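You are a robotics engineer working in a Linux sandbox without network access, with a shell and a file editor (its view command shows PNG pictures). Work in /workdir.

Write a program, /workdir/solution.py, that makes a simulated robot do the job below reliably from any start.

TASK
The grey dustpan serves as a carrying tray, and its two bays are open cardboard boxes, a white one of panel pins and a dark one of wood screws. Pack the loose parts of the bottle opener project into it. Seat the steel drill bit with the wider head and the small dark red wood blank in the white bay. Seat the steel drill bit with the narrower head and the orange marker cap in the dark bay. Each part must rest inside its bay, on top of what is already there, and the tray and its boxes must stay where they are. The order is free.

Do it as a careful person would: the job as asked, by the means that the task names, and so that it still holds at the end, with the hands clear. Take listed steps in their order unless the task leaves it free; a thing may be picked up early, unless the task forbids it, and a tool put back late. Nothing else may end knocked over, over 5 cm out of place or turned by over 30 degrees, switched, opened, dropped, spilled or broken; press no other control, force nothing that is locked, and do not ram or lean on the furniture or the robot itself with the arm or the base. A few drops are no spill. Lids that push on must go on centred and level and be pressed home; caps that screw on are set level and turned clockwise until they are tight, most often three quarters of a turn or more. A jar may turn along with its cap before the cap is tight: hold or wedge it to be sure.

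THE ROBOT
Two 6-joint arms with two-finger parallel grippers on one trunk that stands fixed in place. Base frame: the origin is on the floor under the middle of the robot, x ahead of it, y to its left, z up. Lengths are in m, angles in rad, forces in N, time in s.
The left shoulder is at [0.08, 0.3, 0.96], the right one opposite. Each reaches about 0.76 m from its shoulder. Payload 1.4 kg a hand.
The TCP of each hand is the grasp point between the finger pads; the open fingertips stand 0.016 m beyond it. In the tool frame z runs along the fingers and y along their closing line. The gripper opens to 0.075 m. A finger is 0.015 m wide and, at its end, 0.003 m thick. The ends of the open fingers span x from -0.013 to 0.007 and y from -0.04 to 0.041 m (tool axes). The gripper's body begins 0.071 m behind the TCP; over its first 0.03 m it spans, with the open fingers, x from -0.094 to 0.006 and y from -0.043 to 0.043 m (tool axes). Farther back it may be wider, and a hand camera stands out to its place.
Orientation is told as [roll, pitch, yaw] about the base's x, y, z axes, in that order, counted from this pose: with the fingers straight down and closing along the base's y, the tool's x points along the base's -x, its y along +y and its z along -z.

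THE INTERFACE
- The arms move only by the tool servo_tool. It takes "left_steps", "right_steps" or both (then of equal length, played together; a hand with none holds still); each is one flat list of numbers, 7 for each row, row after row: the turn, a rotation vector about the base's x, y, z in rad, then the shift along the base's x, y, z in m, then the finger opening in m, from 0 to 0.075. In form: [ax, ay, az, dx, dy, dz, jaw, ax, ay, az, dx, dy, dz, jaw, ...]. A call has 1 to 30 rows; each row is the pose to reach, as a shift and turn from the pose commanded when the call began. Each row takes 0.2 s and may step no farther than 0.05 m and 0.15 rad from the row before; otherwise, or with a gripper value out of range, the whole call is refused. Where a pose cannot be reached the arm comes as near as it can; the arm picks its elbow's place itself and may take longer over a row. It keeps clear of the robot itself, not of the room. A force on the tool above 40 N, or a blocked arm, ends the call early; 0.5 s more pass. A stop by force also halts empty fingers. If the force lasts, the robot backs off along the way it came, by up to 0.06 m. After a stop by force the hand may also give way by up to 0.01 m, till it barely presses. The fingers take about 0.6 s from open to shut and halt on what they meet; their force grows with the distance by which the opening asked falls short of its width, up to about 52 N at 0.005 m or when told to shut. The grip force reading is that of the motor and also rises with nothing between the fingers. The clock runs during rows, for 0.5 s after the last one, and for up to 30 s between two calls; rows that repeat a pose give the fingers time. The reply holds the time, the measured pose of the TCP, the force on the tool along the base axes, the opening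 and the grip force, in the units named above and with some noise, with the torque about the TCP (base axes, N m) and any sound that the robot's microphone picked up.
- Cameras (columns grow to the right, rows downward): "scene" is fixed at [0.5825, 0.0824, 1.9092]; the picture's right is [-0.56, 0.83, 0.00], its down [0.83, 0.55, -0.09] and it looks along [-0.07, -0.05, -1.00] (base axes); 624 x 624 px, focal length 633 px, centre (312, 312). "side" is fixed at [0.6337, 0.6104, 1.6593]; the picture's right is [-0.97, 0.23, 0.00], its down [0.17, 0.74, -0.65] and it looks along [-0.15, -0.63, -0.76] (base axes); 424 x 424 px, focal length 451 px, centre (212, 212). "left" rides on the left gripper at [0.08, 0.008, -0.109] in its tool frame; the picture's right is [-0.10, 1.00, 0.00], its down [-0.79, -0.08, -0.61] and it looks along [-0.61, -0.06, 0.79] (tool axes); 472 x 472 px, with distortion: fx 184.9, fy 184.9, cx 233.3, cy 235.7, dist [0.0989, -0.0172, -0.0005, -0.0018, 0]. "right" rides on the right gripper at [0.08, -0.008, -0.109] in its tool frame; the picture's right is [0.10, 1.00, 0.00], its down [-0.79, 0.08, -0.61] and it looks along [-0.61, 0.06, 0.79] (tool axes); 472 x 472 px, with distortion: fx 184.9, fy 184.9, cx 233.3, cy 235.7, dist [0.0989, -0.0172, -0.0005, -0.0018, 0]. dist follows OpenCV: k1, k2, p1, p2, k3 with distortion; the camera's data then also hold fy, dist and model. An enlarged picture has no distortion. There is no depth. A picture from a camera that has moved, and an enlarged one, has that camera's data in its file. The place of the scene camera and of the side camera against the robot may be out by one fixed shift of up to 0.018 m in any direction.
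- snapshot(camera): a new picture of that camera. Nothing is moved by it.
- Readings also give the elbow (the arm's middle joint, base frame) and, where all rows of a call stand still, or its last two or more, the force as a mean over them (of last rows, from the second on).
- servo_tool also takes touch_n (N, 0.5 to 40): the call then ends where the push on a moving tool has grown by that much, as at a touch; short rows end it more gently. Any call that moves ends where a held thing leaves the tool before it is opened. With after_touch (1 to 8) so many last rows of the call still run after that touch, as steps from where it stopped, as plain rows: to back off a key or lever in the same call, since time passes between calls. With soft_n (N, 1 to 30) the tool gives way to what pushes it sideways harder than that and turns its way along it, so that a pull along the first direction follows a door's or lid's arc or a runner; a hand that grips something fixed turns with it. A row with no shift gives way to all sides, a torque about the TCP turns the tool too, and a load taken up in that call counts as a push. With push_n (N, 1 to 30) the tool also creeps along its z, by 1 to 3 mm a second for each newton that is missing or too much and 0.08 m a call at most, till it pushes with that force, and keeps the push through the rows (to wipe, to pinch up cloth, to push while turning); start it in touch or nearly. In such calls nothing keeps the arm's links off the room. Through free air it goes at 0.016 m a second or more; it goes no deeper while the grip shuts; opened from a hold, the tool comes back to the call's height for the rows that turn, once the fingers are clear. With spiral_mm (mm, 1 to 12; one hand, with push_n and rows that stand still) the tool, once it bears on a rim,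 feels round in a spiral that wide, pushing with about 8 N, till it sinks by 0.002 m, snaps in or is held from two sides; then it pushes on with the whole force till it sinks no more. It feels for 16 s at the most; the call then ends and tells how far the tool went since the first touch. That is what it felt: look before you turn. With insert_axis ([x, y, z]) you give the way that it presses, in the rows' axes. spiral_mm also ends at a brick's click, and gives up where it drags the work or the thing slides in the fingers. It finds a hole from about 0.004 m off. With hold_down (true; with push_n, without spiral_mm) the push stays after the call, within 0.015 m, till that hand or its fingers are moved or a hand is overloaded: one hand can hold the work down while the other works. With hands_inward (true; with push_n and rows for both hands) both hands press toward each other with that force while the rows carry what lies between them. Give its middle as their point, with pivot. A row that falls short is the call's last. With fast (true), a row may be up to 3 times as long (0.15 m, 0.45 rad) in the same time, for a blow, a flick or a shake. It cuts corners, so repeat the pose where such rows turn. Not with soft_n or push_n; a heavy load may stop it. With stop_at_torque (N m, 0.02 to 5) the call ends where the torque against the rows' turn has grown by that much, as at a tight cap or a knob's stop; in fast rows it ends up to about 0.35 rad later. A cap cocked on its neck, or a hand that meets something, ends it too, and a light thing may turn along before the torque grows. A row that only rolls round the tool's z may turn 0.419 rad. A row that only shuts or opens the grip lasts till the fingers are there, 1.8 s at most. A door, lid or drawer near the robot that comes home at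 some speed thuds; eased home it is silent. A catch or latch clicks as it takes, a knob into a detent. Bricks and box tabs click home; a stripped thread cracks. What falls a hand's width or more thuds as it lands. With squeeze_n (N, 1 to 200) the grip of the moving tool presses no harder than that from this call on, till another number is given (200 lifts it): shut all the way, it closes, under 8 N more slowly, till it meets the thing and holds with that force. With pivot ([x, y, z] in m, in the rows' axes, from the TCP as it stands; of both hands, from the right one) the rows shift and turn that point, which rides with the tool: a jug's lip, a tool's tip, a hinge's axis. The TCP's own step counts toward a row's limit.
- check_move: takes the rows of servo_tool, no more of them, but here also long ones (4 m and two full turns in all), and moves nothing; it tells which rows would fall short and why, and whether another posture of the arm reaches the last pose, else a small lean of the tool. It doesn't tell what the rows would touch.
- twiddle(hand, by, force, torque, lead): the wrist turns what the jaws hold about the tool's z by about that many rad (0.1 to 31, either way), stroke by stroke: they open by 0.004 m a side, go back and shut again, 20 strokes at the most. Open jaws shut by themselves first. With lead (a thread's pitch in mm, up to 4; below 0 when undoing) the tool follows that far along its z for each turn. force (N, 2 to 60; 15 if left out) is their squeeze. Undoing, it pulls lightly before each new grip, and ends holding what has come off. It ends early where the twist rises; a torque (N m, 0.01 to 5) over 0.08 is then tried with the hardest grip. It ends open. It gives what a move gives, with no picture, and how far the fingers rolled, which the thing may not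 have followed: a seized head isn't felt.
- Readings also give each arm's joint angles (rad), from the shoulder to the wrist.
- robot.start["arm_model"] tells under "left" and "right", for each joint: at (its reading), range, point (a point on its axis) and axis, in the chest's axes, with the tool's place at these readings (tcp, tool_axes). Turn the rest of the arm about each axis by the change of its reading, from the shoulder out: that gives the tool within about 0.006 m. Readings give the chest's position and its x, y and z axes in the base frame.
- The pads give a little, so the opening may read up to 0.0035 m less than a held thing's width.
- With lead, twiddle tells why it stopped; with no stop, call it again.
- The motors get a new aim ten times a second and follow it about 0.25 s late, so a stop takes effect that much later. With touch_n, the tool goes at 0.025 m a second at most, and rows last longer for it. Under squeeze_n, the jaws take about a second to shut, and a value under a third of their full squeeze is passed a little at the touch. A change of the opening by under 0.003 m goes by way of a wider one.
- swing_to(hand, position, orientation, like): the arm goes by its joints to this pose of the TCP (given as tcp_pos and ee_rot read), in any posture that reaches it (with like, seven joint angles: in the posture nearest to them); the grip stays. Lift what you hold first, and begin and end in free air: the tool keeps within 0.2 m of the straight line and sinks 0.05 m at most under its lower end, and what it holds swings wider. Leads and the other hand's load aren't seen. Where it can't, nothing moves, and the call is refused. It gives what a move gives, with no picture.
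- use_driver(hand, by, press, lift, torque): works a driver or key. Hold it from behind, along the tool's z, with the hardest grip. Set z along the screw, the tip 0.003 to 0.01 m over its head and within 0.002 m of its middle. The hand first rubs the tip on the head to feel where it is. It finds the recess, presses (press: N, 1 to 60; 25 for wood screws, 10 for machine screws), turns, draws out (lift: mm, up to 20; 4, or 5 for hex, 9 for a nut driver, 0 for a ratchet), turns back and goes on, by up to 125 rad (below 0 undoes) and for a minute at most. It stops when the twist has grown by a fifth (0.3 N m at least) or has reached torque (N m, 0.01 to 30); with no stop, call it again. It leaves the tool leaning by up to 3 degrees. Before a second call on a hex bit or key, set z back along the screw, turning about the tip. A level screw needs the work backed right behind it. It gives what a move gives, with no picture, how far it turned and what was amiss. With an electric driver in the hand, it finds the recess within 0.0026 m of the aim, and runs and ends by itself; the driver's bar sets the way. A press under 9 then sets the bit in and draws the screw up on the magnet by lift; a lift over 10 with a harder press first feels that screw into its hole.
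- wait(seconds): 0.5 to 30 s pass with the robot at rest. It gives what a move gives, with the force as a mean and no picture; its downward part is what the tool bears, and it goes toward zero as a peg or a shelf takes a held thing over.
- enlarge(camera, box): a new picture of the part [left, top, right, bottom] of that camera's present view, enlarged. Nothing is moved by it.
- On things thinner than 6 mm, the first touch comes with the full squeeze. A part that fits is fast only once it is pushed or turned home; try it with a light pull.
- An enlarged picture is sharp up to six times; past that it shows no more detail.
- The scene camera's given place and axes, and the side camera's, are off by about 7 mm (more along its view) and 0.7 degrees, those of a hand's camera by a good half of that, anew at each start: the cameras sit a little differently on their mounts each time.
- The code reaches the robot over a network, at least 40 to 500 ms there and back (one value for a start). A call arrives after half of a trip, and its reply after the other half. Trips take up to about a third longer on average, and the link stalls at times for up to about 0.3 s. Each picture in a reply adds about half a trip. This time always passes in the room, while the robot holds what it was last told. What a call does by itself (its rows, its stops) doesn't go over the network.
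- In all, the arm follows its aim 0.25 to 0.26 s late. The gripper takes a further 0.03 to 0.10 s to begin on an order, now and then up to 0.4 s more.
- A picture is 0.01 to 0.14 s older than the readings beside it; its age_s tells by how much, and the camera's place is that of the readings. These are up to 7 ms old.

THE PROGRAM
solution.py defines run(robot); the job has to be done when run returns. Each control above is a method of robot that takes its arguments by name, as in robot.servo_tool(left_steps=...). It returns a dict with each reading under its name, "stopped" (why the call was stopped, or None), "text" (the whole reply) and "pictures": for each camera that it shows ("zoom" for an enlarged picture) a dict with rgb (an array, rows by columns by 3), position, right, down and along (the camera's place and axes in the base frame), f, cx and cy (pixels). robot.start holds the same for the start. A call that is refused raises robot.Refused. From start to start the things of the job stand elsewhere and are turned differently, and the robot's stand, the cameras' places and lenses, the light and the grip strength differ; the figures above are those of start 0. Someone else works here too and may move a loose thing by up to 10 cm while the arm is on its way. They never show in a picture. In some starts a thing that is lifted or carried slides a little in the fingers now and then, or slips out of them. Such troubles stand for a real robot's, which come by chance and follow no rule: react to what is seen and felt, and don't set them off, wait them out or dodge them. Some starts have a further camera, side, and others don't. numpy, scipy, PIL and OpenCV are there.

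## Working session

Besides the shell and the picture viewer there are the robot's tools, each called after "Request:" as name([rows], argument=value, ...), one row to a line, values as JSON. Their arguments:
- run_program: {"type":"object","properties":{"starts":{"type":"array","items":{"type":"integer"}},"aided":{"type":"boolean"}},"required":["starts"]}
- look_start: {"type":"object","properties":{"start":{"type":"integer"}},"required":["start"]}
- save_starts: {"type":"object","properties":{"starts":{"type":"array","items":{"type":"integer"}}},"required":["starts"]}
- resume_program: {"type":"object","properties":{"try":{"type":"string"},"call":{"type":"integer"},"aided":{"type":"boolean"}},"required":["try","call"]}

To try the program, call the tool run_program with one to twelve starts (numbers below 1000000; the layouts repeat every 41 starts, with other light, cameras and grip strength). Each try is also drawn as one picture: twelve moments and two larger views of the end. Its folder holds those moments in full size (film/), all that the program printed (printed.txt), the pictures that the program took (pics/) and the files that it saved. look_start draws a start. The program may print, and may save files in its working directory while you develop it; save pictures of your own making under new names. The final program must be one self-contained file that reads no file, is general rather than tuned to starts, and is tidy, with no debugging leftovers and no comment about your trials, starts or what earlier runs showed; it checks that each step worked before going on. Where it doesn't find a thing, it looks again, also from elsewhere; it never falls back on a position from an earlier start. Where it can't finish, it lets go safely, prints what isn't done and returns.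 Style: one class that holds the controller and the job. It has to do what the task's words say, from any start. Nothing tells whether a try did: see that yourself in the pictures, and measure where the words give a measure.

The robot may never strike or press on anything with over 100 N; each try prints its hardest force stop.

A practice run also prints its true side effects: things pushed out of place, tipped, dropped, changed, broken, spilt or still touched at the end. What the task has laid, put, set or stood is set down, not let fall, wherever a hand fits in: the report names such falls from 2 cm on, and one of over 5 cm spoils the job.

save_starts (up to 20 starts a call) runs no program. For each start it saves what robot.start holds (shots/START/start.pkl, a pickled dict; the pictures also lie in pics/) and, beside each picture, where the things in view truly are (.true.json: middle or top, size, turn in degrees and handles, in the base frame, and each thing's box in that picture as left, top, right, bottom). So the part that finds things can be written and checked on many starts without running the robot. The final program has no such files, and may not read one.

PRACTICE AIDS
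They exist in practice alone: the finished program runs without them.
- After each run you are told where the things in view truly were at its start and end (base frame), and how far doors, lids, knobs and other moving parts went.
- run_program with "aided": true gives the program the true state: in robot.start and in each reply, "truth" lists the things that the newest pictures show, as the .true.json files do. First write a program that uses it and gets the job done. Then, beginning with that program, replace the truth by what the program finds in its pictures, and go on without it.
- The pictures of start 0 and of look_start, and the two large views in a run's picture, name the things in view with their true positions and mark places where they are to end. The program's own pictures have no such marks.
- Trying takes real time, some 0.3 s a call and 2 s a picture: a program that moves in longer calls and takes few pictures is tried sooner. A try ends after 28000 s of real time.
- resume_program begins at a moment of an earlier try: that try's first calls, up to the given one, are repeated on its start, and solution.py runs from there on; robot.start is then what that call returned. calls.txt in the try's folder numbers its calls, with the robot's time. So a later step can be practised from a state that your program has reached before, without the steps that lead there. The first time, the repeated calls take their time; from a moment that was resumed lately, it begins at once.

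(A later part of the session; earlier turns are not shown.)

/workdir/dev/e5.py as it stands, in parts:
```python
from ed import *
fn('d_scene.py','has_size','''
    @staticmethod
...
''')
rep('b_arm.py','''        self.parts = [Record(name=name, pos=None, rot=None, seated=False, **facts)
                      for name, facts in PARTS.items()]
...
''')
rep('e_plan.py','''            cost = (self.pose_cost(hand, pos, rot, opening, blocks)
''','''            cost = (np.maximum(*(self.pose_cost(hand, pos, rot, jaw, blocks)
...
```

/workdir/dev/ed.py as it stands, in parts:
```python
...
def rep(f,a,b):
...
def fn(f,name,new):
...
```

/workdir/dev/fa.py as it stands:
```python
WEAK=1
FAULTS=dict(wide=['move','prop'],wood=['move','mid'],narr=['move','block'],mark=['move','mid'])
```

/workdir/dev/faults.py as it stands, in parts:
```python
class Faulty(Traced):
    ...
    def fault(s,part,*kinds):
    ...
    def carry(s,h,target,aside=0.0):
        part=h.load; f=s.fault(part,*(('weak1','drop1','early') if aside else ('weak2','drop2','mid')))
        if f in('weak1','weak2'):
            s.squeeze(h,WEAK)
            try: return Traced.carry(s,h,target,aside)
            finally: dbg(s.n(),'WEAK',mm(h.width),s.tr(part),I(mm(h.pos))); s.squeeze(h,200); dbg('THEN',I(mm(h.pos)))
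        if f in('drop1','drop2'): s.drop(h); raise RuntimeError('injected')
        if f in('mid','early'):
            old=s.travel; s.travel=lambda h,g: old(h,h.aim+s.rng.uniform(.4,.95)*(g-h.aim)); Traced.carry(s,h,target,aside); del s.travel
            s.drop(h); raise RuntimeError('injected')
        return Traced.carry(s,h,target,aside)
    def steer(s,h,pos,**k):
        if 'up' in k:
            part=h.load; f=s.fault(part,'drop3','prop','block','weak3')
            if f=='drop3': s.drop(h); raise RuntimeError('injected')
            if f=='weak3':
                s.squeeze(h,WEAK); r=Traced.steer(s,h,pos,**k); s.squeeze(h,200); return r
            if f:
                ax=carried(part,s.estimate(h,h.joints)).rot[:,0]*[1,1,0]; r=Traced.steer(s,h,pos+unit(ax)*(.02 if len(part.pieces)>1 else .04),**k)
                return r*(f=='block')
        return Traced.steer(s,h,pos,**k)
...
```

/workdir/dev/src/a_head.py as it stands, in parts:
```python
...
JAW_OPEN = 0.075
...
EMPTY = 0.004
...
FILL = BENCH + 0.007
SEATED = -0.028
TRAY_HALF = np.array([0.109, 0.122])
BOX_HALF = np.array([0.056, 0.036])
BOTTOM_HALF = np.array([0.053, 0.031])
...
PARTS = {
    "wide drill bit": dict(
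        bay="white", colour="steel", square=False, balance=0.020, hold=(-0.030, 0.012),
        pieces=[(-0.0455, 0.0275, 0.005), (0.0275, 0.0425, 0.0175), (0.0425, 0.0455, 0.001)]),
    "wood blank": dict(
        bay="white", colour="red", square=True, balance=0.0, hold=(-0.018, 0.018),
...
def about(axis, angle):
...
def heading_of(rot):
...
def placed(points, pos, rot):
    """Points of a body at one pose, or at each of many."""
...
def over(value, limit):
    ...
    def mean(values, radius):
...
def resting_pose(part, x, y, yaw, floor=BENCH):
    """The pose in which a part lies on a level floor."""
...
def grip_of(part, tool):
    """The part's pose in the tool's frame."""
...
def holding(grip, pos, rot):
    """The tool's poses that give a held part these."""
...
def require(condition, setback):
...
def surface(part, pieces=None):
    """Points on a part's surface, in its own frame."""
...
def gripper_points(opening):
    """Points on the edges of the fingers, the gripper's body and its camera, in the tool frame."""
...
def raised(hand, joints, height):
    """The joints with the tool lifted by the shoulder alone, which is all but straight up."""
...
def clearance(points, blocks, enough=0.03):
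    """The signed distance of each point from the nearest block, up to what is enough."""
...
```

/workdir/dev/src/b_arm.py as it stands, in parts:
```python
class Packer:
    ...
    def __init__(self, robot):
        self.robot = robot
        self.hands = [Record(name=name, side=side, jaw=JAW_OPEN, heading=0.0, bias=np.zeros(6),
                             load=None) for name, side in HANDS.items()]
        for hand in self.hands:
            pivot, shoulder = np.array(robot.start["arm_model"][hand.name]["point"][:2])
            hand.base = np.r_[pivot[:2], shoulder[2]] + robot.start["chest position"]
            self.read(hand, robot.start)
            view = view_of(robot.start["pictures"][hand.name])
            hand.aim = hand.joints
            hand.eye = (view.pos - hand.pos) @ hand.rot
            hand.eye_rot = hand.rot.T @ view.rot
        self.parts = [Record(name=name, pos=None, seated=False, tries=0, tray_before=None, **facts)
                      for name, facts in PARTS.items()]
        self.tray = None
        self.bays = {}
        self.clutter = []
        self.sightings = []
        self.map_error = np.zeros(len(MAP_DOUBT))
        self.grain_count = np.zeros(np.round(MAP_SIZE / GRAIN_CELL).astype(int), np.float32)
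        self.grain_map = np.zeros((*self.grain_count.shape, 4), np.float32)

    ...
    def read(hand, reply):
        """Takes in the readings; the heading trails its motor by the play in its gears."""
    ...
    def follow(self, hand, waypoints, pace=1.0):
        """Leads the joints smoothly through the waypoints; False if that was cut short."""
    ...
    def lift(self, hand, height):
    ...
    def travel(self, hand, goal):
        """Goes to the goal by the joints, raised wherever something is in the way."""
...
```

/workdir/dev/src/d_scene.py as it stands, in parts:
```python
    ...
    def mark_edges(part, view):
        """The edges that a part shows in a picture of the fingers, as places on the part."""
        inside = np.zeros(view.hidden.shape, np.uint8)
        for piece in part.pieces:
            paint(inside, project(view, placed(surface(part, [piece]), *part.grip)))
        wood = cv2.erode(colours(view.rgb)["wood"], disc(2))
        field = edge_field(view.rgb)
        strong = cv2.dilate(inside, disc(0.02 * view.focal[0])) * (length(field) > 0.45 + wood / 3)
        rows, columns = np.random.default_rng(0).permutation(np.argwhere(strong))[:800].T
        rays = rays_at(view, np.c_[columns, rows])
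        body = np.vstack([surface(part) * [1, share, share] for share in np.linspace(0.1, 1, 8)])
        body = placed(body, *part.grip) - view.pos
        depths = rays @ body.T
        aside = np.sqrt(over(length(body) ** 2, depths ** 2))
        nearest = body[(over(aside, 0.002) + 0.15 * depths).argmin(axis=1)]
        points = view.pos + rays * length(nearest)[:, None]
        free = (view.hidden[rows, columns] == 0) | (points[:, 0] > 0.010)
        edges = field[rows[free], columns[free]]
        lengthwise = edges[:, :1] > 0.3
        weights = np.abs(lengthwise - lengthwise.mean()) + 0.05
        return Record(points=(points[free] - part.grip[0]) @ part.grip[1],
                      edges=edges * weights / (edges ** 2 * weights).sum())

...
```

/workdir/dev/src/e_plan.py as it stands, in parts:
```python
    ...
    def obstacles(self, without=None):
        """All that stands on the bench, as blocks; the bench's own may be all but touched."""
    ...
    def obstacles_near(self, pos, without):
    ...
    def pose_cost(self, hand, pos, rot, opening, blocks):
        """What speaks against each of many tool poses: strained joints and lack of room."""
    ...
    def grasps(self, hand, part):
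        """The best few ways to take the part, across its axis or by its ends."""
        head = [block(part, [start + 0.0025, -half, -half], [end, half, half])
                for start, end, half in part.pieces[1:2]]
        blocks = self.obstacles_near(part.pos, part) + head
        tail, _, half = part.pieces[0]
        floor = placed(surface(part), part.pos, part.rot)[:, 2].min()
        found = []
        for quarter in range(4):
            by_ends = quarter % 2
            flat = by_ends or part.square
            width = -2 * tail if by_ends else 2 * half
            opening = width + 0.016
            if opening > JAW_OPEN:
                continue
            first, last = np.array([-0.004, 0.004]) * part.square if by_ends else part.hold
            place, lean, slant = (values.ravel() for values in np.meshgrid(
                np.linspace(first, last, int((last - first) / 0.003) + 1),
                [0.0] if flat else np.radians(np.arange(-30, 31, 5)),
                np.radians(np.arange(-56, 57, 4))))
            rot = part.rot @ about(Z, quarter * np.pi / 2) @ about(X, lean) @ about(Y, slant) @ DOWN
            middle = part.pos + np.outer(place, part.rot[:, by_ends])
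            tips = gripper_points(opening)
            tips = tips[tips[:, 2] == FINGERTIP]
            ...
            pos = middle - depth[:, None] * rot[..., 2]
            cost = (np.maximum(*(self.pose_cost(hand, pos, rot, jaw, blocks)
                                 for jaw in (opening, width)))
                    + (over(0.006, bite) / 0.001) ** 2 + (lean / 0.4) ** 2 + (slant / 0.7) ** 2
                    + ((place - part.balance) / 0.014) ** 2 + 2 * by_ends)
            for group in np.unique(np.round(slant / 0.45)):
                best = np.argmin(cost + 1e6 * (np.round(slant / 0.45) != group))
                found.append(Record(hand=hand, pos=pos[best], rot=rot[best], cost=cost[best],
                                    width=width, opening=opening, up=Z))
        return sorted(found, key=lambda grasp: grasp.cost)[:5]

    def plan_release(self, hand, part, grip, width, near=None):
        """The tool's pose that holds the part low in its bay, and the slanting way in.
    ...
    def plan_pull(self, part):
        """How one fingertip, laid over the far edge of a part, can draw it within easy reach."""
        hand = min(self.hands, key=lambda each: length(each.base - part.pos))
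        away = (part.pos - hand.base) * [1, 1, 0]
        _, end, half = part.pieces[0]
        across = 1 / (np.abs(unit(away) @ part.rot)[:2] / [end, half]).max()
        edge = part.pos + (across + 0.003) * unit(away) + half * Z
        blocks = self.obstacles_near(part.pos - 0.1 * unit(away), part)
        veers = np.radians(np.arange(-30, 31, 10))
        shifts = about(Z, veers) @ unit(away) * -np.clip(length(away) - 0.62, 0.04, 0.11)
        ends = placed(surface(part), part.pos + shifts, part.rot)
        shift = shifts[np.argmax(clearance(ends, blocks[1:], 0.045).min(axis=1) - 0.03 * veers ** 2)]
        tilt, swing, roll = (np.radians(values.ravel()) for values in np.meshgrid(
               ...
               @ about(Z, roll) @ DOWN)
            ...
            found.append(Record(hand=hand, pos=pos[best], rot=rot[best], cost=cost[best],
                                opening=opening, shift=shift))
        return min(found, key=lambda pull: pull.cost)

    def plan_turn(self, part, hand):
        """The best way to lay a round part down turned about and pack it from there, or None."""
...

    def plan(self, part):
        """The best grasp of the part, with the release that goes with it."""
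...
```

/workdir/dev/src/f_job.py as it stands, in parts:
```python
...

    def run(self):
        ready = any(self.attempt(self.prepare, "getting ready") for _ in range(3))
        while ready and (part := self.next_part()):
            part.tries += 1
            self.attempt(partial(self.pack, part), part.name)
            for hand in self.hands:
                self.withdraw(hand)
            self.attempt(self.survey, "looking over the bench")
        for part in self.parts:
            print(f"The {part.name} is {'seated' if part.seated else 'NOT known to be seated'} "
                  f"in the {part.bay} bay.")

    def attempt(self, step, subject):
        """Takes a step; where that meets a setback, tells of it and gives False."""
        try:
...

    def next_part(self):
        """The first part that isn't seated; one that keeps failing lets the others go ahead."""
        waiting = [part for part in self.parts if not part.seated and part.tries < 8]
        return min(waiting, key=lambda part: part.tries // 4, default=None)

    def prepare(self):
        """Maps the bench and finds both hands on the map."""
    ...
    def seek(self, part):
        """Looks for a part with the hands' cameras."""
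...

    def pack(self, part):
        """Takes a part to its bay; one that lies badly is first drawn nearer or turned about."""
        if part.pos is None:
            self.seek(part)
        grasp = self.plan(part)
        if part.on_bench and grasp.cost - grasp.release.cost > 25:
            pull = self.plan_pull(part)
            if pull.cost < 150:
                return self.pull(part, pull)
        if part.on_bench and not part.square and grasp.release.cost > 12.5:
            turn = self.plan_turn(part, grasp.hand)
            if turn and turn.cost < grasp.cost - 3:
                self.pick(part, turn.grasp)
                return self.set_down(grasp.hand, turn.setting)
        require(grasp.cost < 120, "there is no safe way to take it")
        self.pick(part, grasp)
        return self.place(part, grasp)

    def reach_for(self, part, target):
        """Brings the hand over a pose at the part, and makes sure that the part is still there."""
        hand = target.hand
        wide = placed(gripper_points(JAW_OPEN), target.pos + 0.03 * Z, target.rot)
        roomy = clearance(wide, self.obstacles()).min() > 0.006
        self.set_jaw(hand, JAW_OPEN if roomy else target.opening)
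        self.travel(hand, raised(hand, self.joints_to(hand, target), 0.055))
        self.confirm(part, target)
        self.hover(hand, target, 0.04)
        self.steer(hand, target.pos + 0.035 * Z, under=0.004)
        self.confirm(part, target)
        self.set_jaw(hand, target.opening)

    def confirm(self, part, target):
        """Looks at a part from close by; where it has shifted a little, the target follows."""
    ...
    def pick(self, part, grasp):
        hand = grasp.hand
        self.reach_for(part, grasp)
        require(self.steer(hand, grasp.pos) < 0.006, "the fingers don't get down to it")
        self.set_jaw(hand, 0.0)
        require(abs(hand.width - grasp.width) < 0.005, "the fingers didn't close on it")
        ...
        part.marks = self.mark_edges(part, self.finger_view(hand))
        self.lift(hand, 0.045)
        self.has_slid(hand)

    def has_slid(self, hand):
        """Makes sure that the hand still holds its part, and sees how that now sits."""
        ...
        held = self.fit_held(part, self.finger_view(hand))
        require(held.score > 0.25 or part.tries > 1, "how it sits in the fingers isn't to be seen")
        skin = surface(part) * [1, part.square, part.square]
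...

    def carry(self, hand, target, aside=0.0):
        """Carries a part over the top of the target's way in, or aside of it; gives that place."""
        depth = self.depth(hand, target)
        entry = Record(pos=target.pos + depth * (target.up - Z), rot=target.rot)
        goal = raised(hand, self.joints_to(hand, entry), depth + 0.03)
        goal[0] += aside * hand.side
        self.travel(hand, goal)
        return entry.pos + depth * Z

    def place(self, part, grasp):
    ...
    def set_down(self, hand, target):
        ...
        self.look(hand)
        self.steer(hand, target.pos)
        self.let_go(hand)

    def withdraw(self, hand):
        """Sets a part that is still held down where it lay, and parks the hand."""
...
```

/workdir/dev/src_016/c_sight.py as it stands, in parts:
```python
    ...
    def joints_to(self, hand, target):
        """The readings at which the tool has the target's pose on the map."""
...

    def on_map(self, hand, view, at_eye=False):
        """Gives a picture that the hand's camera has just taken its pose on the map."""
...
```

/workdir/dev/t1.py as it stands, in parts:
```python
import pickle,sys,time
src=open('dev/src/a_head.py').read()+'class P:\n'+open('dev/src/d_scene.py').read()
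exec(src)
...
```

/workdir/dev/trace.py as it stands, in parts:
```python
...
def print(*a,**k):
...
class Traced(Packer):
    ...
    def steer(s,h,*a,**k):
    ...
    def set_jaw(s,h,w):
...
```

```bash
cd /workdir/dev && cat > e6.py <<'E'
from ed import *
fn('e_plan.py','plan_turn','''
    def plan_relay(self, part, hand):
        """The best way to lay a round part down beside the tray and pack it from there, or None."""
        spot = self.tray.pos + [-0.075, 0.24 * hand.side, 0]
        blocks, grasps = self.obstacles_near(spot, part), self.grasps(hand, part)
        x, y, spin = (values.ravel() for values in np.meshgrid(
            spot[0] + np.linspace(-0.022, 0.022, 3), spot[1] + np.linspace(-0.04, 0.04, 5),
            np.radians(np.arange(-75, 76, 15))))
        found = []
        for heading in heading_of(part.rot) + np.linspace(-2.0, 2.0, 17):
            pos, rot = resting_pose(part, x, y, heading)
            room = clearance(placed(surface(part), pos, rot), blocks[1:]).min(axis=1)
            tools = [holding(grip_of(part, grasp), pos, rot @ about(X, spin)) for grasp in grasps]
            costs = (over(0.025, room) / 0.005) ** 2 + [
                grasp.cost + self.pose_cost(hand, *tool, grasp.opening, blocks)
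                for grasp, tool in zip(grasps, tools)]
            way, place = np.unravel_index(costs.argmin(), costs.shape)
            if costs.min() < min(grasps[0].cost + 25, RISKY):
                laid = Record(**vars(part) | dict(pos=pos[place], rot=rot, on_bench=True))
                setting = Record(pos=tools[way][0][place], rot=tools[way][1][place], up=Z)
                found.append(Record(grasp=grasps[way], setting=setting,
                                    cost=self.plan(laid).cost + costs.min() / 10))
        return min(found, key=lambda relay: relay.cost, default=None)
''')
rep('a_head.py','SEATED = -0.028\n','SEATED = -0.028\nRISKY = 120\n')
rep('e_plan.py','''        floor = placed(surface(part), part.pos, part.rot)[:, 2].min()
''','''        floor = placed(surface(part), part.pos, part.rot)[:, 2].min()
        up = Z if part.on_bench else part.rot[:, 2] / part.rot[2, 2]
        hold = np.add(part.hold, [0.0, 0.0] if part.on_bench else [0.006, -0.012])
''')
rep('e_plan.py','if by_ends else part.hold','if by_ends else hold')
rep('e_plan.py','width=width, opening=opening, up=Z))','width=width, opening=opening, up=up))')
rep('e_plan.py','opening=opening, shift=shift))','opening=opening, up=Z, shift=shift))')
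fn('f_job.py','run','''
    def run(self):
        ready = any(self.attempt(self.prepare, "getting ready") for _ in range(3))
        while ready and (part := self.next_part()):
            part.tries += 1
            worked = self.attempt(partial(self.pack, part), part.name)
            part.failures = 0 if worked else part.failures + 1
            for hand in self.hands:
                self.withdraw(hand)
            self.attempt(self.survey, "looking over the bench")
        for part in self.parts:
            print(f"The {part.name} is {'seated' if part.seated else 'NOT known to be seated'} "
                  f"in the {part.bay} bay.")
''')
fn('f_job.py','next_part','''
    def next_part(self):
        """The first part that isn't seated; one that won't leave the bench lets others go ahead."""
        waiting = [part for part in self.parts if not part.seated and part.tries < 10]
        return min(waiting, key=lambda part: part.on_bench and part.failures > 3, default=None)
''')
fn('f_job.py','pack','''
    def pack(self, part):
        """Takes a part to its bay; one that lies badly is first drawn nearer or laid down anew."""
        if part.pos is None:
            self.seek(part)
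        grasp = self.plan(part)
        if part.on_bench and grasp.cost - grasp.release.cost > 25:
            pull = self.plan_pull(part)
            if pull.cost < 150:
                self.pull(part, pull)
                return
        unsure = len(part.pieces) > 1 and not part.on_bench
        if unsure or (grasp.release.cost > 12.5 and not part.square):
            relay = self.plan_relay(part, grasp.hand)
            if relay and (unsure or relay.cost < grasp.cost - 3):
                self.pick(part, relay.grasp)
                self.set_down(grasp.hand, relay.setting)
                return
        require(grasp.cost < RISKY, "there is no safe way to take it")
        self.pick(part, grasp)
        self.place(part, grasp)
''')
fn('f_job.py','reach_for','''
    def reach_for(self, part, target):
        """Brings the hand over a pose at the part, and makes sure that the part is still there."""
        hand = target.hand
        wide = placed(gripper_points(JAW_OPEN), target.pos + 0.03 * target.up, target.rot)
        roomy = clearance(wide, self.obstacles()).min() > 0.006
        self.set_jaw(hand, JAW_OPEN if roomy else target.opening)
        self.travel(hand, self.joints_over(hand, target, 0.055))
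        self.confirm(part, target)
        self.follow(hand, [self.joints_over(hand, target, height) for height in (0.055, 0.04)], 0.5)
        self.steer(hand, target.pos + 0.035 * target.up, under=0.004)
        self.confirm(part, target)
        self.set_jaw(hand, target.opening)
''')
fn('b_arm.py','hover','')
rep('c_sight.py','''    def on_map(''','''    def joints_over(self, hand, target, height):
        """The readings at which the tool is this high up on its way in to the target."""
        foot = Record(pos=target.pos + height * (target.up - Z), rot=target.rot)
        return raised(hand, self.joints_to(hand, foot), height)

    def on_map(''')
fn('f_job.py','carry','''
    def carry(self, hand, target, aside=0.0):
        """Carries a part over the top of the target's way in, or aside of it; gives that place."""
        depth = self.depth(hand, target)
        goal = raised(hand, self.joints_over(hand, target, depth), 0.03)
        goal[0] += aside * hand.side
        self.travel(hand, goal)
        return target.pos + depth * target.up
''')
rep('f_job.py','''        require(self.steer(hand, grasp.pos) < 0.006, "the fingers don't get down to it")
''','''        short = self.steer(hand, grasp.pos, up=grasp.up)
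        require(short < 0.006, "the fingers don't get down to it")
''')
rep('f_job.py','''        self.lift(hand, 0.045)
        self.has_slid(hand)
''','''        self.lift(hand, 0.045)
        require(hand.width > EMPTY, "it has slipped out of the fingers")
''')
rep('f_job.py','''        hand = grasp.hand
        release = self.plan_release(''','''        hand = grasp.hand
        self.has_slid(hand)
        release = self.plan_release(''')
rep('f_job.py','held.score > 0.25 or part.tries > 1','held.score > 0.25 or part.failures')
rep('f_job.py','''        self.steer(hand, target.pos)
        self.let_go''','''        self.steer(hand, target.pos, up=target.up)
        self.let_go''')
rep('b_arm.py','''Record(name=name, pos=None, seated=False, tries=0, tray_before=None, **facts)
                      for name, facts in PARTS.items()]''','''Record(name=name, pos=None, on_bench=True, seated=False, tries=0, failures=0,
                             tray_before=None, **facts) for name, facts in PARTS.items()]''')
rep('d_scene.py','lengthwise - lengthwise.mean())','lengthwise - lengthwise.sum() / max(len(edges), 1))')
s=open('trace.py').read().replace('plan_turn','plan_relay'); open('trace.py','w').write(s)
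s=open('faults.py').read().replace("if 'up' in k:","if 'up' in k and 'under' in k:")
s=s.replace("part=h.load; f=s.fault(part,*(","part=h.load; f=hasattr(target,'place') and s.fault(part,*(")
open('faults.py','w').write(s)
E
python e6.py; grep -n "hover" src/*; cd ..; echo "WEAK=1
FAULTS=dict(wide=['prop'],wood=['mid'],narr=['prop'],mark=['mid'])" > dev/fa.py; dev/mk.sh dev/trace.py dev/faults.py dev/fa.py; sed -n '/def glide/,/def set_jaw/p' dev/src/b_arm.py
```

```text
    def glide(self, hand, shift):
        """Shifts the aim slowly along a straight line; the shoulder alone does the lifting."""
        pos, rot = pose_for(hand, hand.aim)
        line = [raised(hand, joints_near(hand, pos + step * [1, 1, 0], rot), step[2])
                for step in np.linspace(shift / 8, shift, 8)]
        return self.follow(hand, line, 0.2)

    def lift(self, hand, height):
        return self.follow(hand, raised(hand, hand.aim, height + max(self.lead(hand)[2], 0)), 0.3)

    def set_jaw(self, hand, opening):
```

Request:
run_program(starts=[207,208,209,211], aided=true)

```text
start 207: the program ran to its end; ended at 589 s after 432 calls; force stops 0; side effects: none; picture: runs/025_start207/film.png
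truly, at the start (base frame, m): 35 mm Forstner bit middle [0.538, 0.208, 0.912], turned -90.0 degrees; box of panel pins middle [0.57, 0.05, 0.93], turned -90.0 degrees; red hardwood blank middle [0.507, 0.314, 0.91], turned 59.0 degrees; 20 mm Forstner bit middle [0.583, -0.181, 0.908], turned -90.0 degrees; box of wood screws middle [0.57, -0.063, 0.93], turned -90.0 degrees; orange marker cap middle [0.471, -0.206, 0.906], turned 0.0 degrees; black marker cap middle [0.532, -0.374, 0.907], turned -167.0 degrees; black marker middle [0.546, -0.432, 0.906], turned -167.0 degrees; wax tin middle [0.582, 0.45, 0.916], turned -90.0 degrees; wax tin lid middle [0.582, 0.45, 0.931], turned -90.0 degrees; top tool unit drawer middle [0.659, -0.31, 0.779], slid to 0.0 (shut 0.0, open 0.475); dustpan middle [0.532, -0.001, 0.932], turned 0.0 degrees; right finish cupboard door middle [0.461, 0.171, 0.511], turned to 0.0 degrees (shut 0.0, open 108.0); second tool unit drawer middle [0.659, -0.31, 0.635], slid to 0.0 (shut 0.0, open 0.475)
truly, at the end (base frame, m): 35 mm Forstner bit middle [0.57, 0.061, 0.919], turned 156.0 degrees; box of panel pins middle [0.57, 0.053, 0.93], turned -91.0 degrees; red hardwood blank middle [0.588, 0.065, 0.924], turned -91.0 degrees; 20 mm Forstner bit middle [0.575, -0.084, 0.941], turned 106.0 degrees; box of wood screws middle [0.57, -0.063, 0.93], turned -90.0 degrees; orange marker cap middle [0.627, -0.08, 0.91], turned 170.0 degrees; black marker cap middle [0.532, -0.374, 0.907], turned -167.0 degrees; black marker middle [0.546, -0.432, 0.906], turned -167.0 degrees; wax tin lid middle [0.582, 0.45, 0.931], turned -90.0 degrees; wax tin middle [0.582, 0.45, 0.916], turned -90.0 degrees; cotton rag middle [0.595, 0.658,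 0.901], its own corners [[0.482, 0.747, 0.901], [0.504, 0.551, 0.901], [0.701, 0.572, 0.901], [0.679, 0.768, 0.901]], 100% lying open; top tool unit drawer middle [0.659, -0.31, 0.779], slid to 0.0 (shut 0.0, open 0.475)
truly, parts that move: top tool unit drawer slides from 0 (shut) to 475 (open) mm: 0 at the start, 0 to 0 on the way, 0 at the end; right finish cupboard door turns from 0 (shut) to 108 (open) degrees: 0 at the start, 0 to 0 on the way, 0 at the end; second tool unit drawer slides from 0 (shut) to 475 (open) mm: 0 at the start, 0 to 0 on the way, 0 at the end

start 208: the program ran to its end; ended at 774 s after 461 calls; force stops 0; side effects: none; picture: runs/025_start208/film.png
truly, at the start (base frame, m): 35 mm Forstner bit middle [0.488, 0.258, 0.912], turned -90.0 degrees; box of panel pins middle [0.52, 0.1, 0.93], turned -90.0 degrees; red hardwood blank middle [0.698, 0.268, 0.91], turned 26.0 degrees; 20 mm Forstner bit middle [0.533, -0.131, 0.908], turned -90.0 degrees; box of wood screws middle [0.52, -0.013, 0.93], turned -90.0 degrees; orange marker cap middle [0.421, -0.156, 0.906], turned 0.0 degrees; black marker cap middle [0.482, -0.324, 0.907], turned -167.0 degrees; black marker middle [0.496, -0.382, 0.906], turned -167.0 degrees; wax tin middle [0.532, 0.5, 0.916], turned -90.0 degrees; wax tin lid middle [0.532, 0.5, 0.931], turned -90.0 degrees; top tool unit drawer middle [0.609, -0.26, 0.779], slid to 0.0 (shut 0.0, open 0.475); dustpan middle [0.482, 0.049, 0.932], turned 0.0 degrees; second tool unit drawer middle [0.609, -0.26, 0.635], slid to 0.0 (shut 0.0, open 0.475); right finish cupboard door middle [0.411, 0.221, 0.511], turned to 0.0 degrees (shut 0.0, open 108.0)
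truly, at the end (base frame, m): 35 mm Forstner bit middle [0.525, 0.109, 0.919], turned 39.0 degrees; box of panel pins middle [0.52, 0.102, 0.93], turned -91.0 degrees; red hardwood blank middle [0.504, 0.114, 0.918], turned 95.0 degrees; 20 mm Forstner bit middle [0.539, -0.012, 0.915], turned -11.0 degrees; box of wood screws middle [0.52, -0.014, 0.93], turned -90.0 degrees; orange marker cap middle [0.521, -0.002, 0.913], turned 172.0 degrees; black marker cap middle [0.482, -0.324, 0.907], turned -167.0 degrees; black marker middle [0.496, -0.382, 0.906], turned -167.0 degrees; wax tin lid middle [0.532, 0.5, 0.931], turned -90.0 degrees; wax tin middle [0.532, 0.5, 0.916], turned -90.0 degrees; top tool unit drawer middle [0.609, -0.26, 0.779], slid to 0.0 (shut 0.0, open 0.475); dustpan middle [0.482, 0.049, 0.932], turned 0.0 degrees; cotton rag middle [0.545, 0.708, 0.901], its own corners [[0.432, 0.797, 0.901], [0.454, 0.601, 0.901], [0.651, 0.622, 0.901], [0.629, 0.818, 0.901]], 100% lying open
truly, parts that move: top tool unit drawer slides from 0 (shut) to 475 (open) mm: 0 at the start, 0 to 0 on the way, 0 at the end; second tool unit drawer slides from 0 (shut) to 475 (open) mm: 0 at the start, 0 to 0 on the way, 0 at the end; right finish cupboard door turns from 0 (shut) to 108 (open) degrees: 0 at the start, 0 to 0 on the way, 0 at the end

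start 209: the program ran to its end; ended at 534 s after 436 calls; force stops 0; side effects: none; picture: runs/025_start209/film.png
truly, at the start (base frame, m): 35 mm Forstner bit middle [0.588, 0.158, 0.912], turned -90.0 degrees; box of panel pins middle [0.62, 0.0, 0.93], turned -90.0 degrees; red hardwood blank middle [0.583, 0.267, 0.91], turned 76.0 degrees; 20 mm Forstner bit middle [0.633, -0.231, 0.908], turned -90.0 degrees; box of wood screws middle [0.62, -0.113, 0.93], turned -90.0 degrees; orange marker cap middle [0.521, -0.256, 0.906], turned 0.0 degrees; black marker cap middle [0.582, -0.424, 0.907], turned -167.0 degrees; wax tin middle [0.632, 0.4, 0.916], turned -90.0 degrees; wax tin lid middle [0.632, 0.4, 0.931], turned -90.0 degrees; black marker middle [0.596, -0.482, 0.906], turned -167.0 degrees; dustpan middle [0.582, -0.051, 0.932], turned 0.0 degrees; top tool unit drawer middle [0.709, -0.36, 0.779], slid to 0.0 (shut 0.0, open 0.475); cotton rag middle [0.645, 0.608, 0.901], its own corners [[0.532, 0.697, 0.901], [0.554, 0.501, 0.901], [0.751, 0.522, 0.901], [0.729, 0.718, 0.901]], 100% lying open; second tool unit drawer middle [0.709, -0.36, 0.635], slid to 0.0 (shut 0.0, open 0.475); left finish cupboard door middle [0.511, 0.459, 0.511], turned to 0.0 degrees (shut 0.0, open 108.0); right finish cupboard door middle [0.511, 0.121, 0.511], turned to 0.0 degrees (shut 0.0, open 108.0)
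truly, at the end (base frame, m): 35 mm Forstner bit middle [0.639, 0.024, 0.942], turned 19.0 degrees; box of panel pins middle [0.62, 0.0, 0.93], turned -90.0 degrees; red hardwood blank middle [0.622, -0.036, 0.918], turned 3.0 degrees; 20 mm Forstner bit middle [0.616, -0.112, 0.915], turned -154.0 degrees; box of wood screws middle [0.621, -0.113, 0.93], turned -90.0 degrees; orange marker cap middle [0.643, -0.126, 0.913], turned 3.0 degrees; black marker cap middle [0.582, -0.424, 0.907], turned -167.0 degrees; black marker middle [0.596, -0.482, 0.906], turned -167.0 degrees; wax tin lid middle [0.632, 0.4, 0.931], turned -90.0 degrees; wax tin middle [0.632, 0.4, 0.916], turned -90.0 degrees; cotton rag middle [0.645, 0.608, 0.901], its own corners [[0.532, 0.697, 0.901], [0.554, 0.501, 0.901], [0.751, 0.522, 0.901], [0.729, 0.718, 0.901]], 100% lying open
truly, parts that move: top tool unit drawer slides from 0 (shut) to 475 (open) mm: 0 at the start, 0 to 0 on the way, 0 at the end; second tool unit drawer slides from 0 (shut) to 475 (open) mm: 0 at the start, 0 to 0 on the way, 0 at the end; left finish cupboard door turns from 0 (shut) to 108 (open) degrees: 0 at the start, 0 to 0 on the way, 0 at the end; right finish cupboard door turns from 0 (shut) to 108 (open) degrees: 0 at the start, 0 to 0 on the way, 0 at the end

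start 211: the program ran to its end; ended at 1212 s after 743 calls; force stops 0; side effects: none; picture: runs/025_start211/film.png
truly, at the start (base frame, m): 35 mm Forstner bit middle [0.588, 0.208, 0.912], turned -90.0 degrees; box of panel pins middle [0.62, 0.05, 0.93], turned -90.0 degrees; red hardwood blank middle [0.677, 0.355, 0.91], turned -24.0 degrees; 20 mm Forstner bit middle [0.633, -0.181, 0.908], turned -90.0 degrees; box of wood screws middle [0.62, -0.063, 0.93], turned -90.0 degrees; orange marker cap middle [0.521, -0.206, 0.906], turned 0.0 degrees; black marker cap middle [0.582, -0.374, 0.907], turned -167.0 degrees; black marker middle [0.596, -0.432, 0.906], turned -167.0 degrees; wax tin middle [0.632, 0.45, 0.916], turned -90.0 degrees; wax tin lid middle [0.632, 0.45, 0.931], turned -90.0 degrees; top tool unit drawer middle [0.709, -0.31, 0.779], slid to 0.0 (shut 0.0, open 0.475); dustpan middle [0.582, -0.001, 0.932], turned 0.0 degrees; second tool unit drawer middle [0.709, -0.31, 0.635], slid to 0.0 (shut 0.0, open 0.475); right finish cupboard door middle [0.511, 0.171, 0.511], turned to 0.0 degrees (shut 0.0, open 108.0); cotton rag middle [0.645, 0.658, 0.901], its own corners [[0.532, 0.747, 0.901], [0.554, 0.551, 0.901], [0.751, 0.572, 0.901], [0.729, 0.768, 0.901]], 100% lying open; left finish cupboard door middle [0.511, 0.509, 0.511], turned to 0.0 degrees (shut 0.0, open 108.0)
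truly, at the end (base frame, m): 35 mm Forstner bit middle [0.616, 0.028, 0.942], turned 110.0 degrees; box of panel pins middle [0.619, 0.051, 0.93], turned -92.0 degrees; red hardwood blank middle [0.635, 0.061, 0.918], turned -92.0 degrees; 20 mm Forstner bit middle [0.63, -0.082, 0.941], turned 135.0 degrees; box of wood screws middle [0.62, -0.063, 0.93], turned -90.0 degrees; orange marker cap middle [0.598, -0.045, 0.913], turned -5.0 degrees; black marker cap middle [0.582, -0.374, 0.907], turned -167.0 degrees; black marker middle [0.596, -0.432, 0.906], turned -167.0 degrees; wax tin lid middle [0.632, 0.45, 0.931], turned -90.0 degrees; wax tin middle [0.632, 0.45, 0.916], turned -90.0 degrees
truly, parts that move: top tool unit drawer slides from 0 (shut) to 475 (open) mm: 0 at the start, 0 to 0 on the way, 0 at the end; second tool unit drawer slides from 0 (shut) to 475 (open) mm: 0 at the start, 0 to 0 on the way, 0 at the end; right finish cupboard door turns from 0 (shut) to 108 (open) degrees: 0 at the start, 0 to 0 on the way, 0 at the end; left finish cupboard door turns from 0 (shut) to 108 (open) degrees: 0 at the start, 0 to 0 on the way, 0 at the end
```

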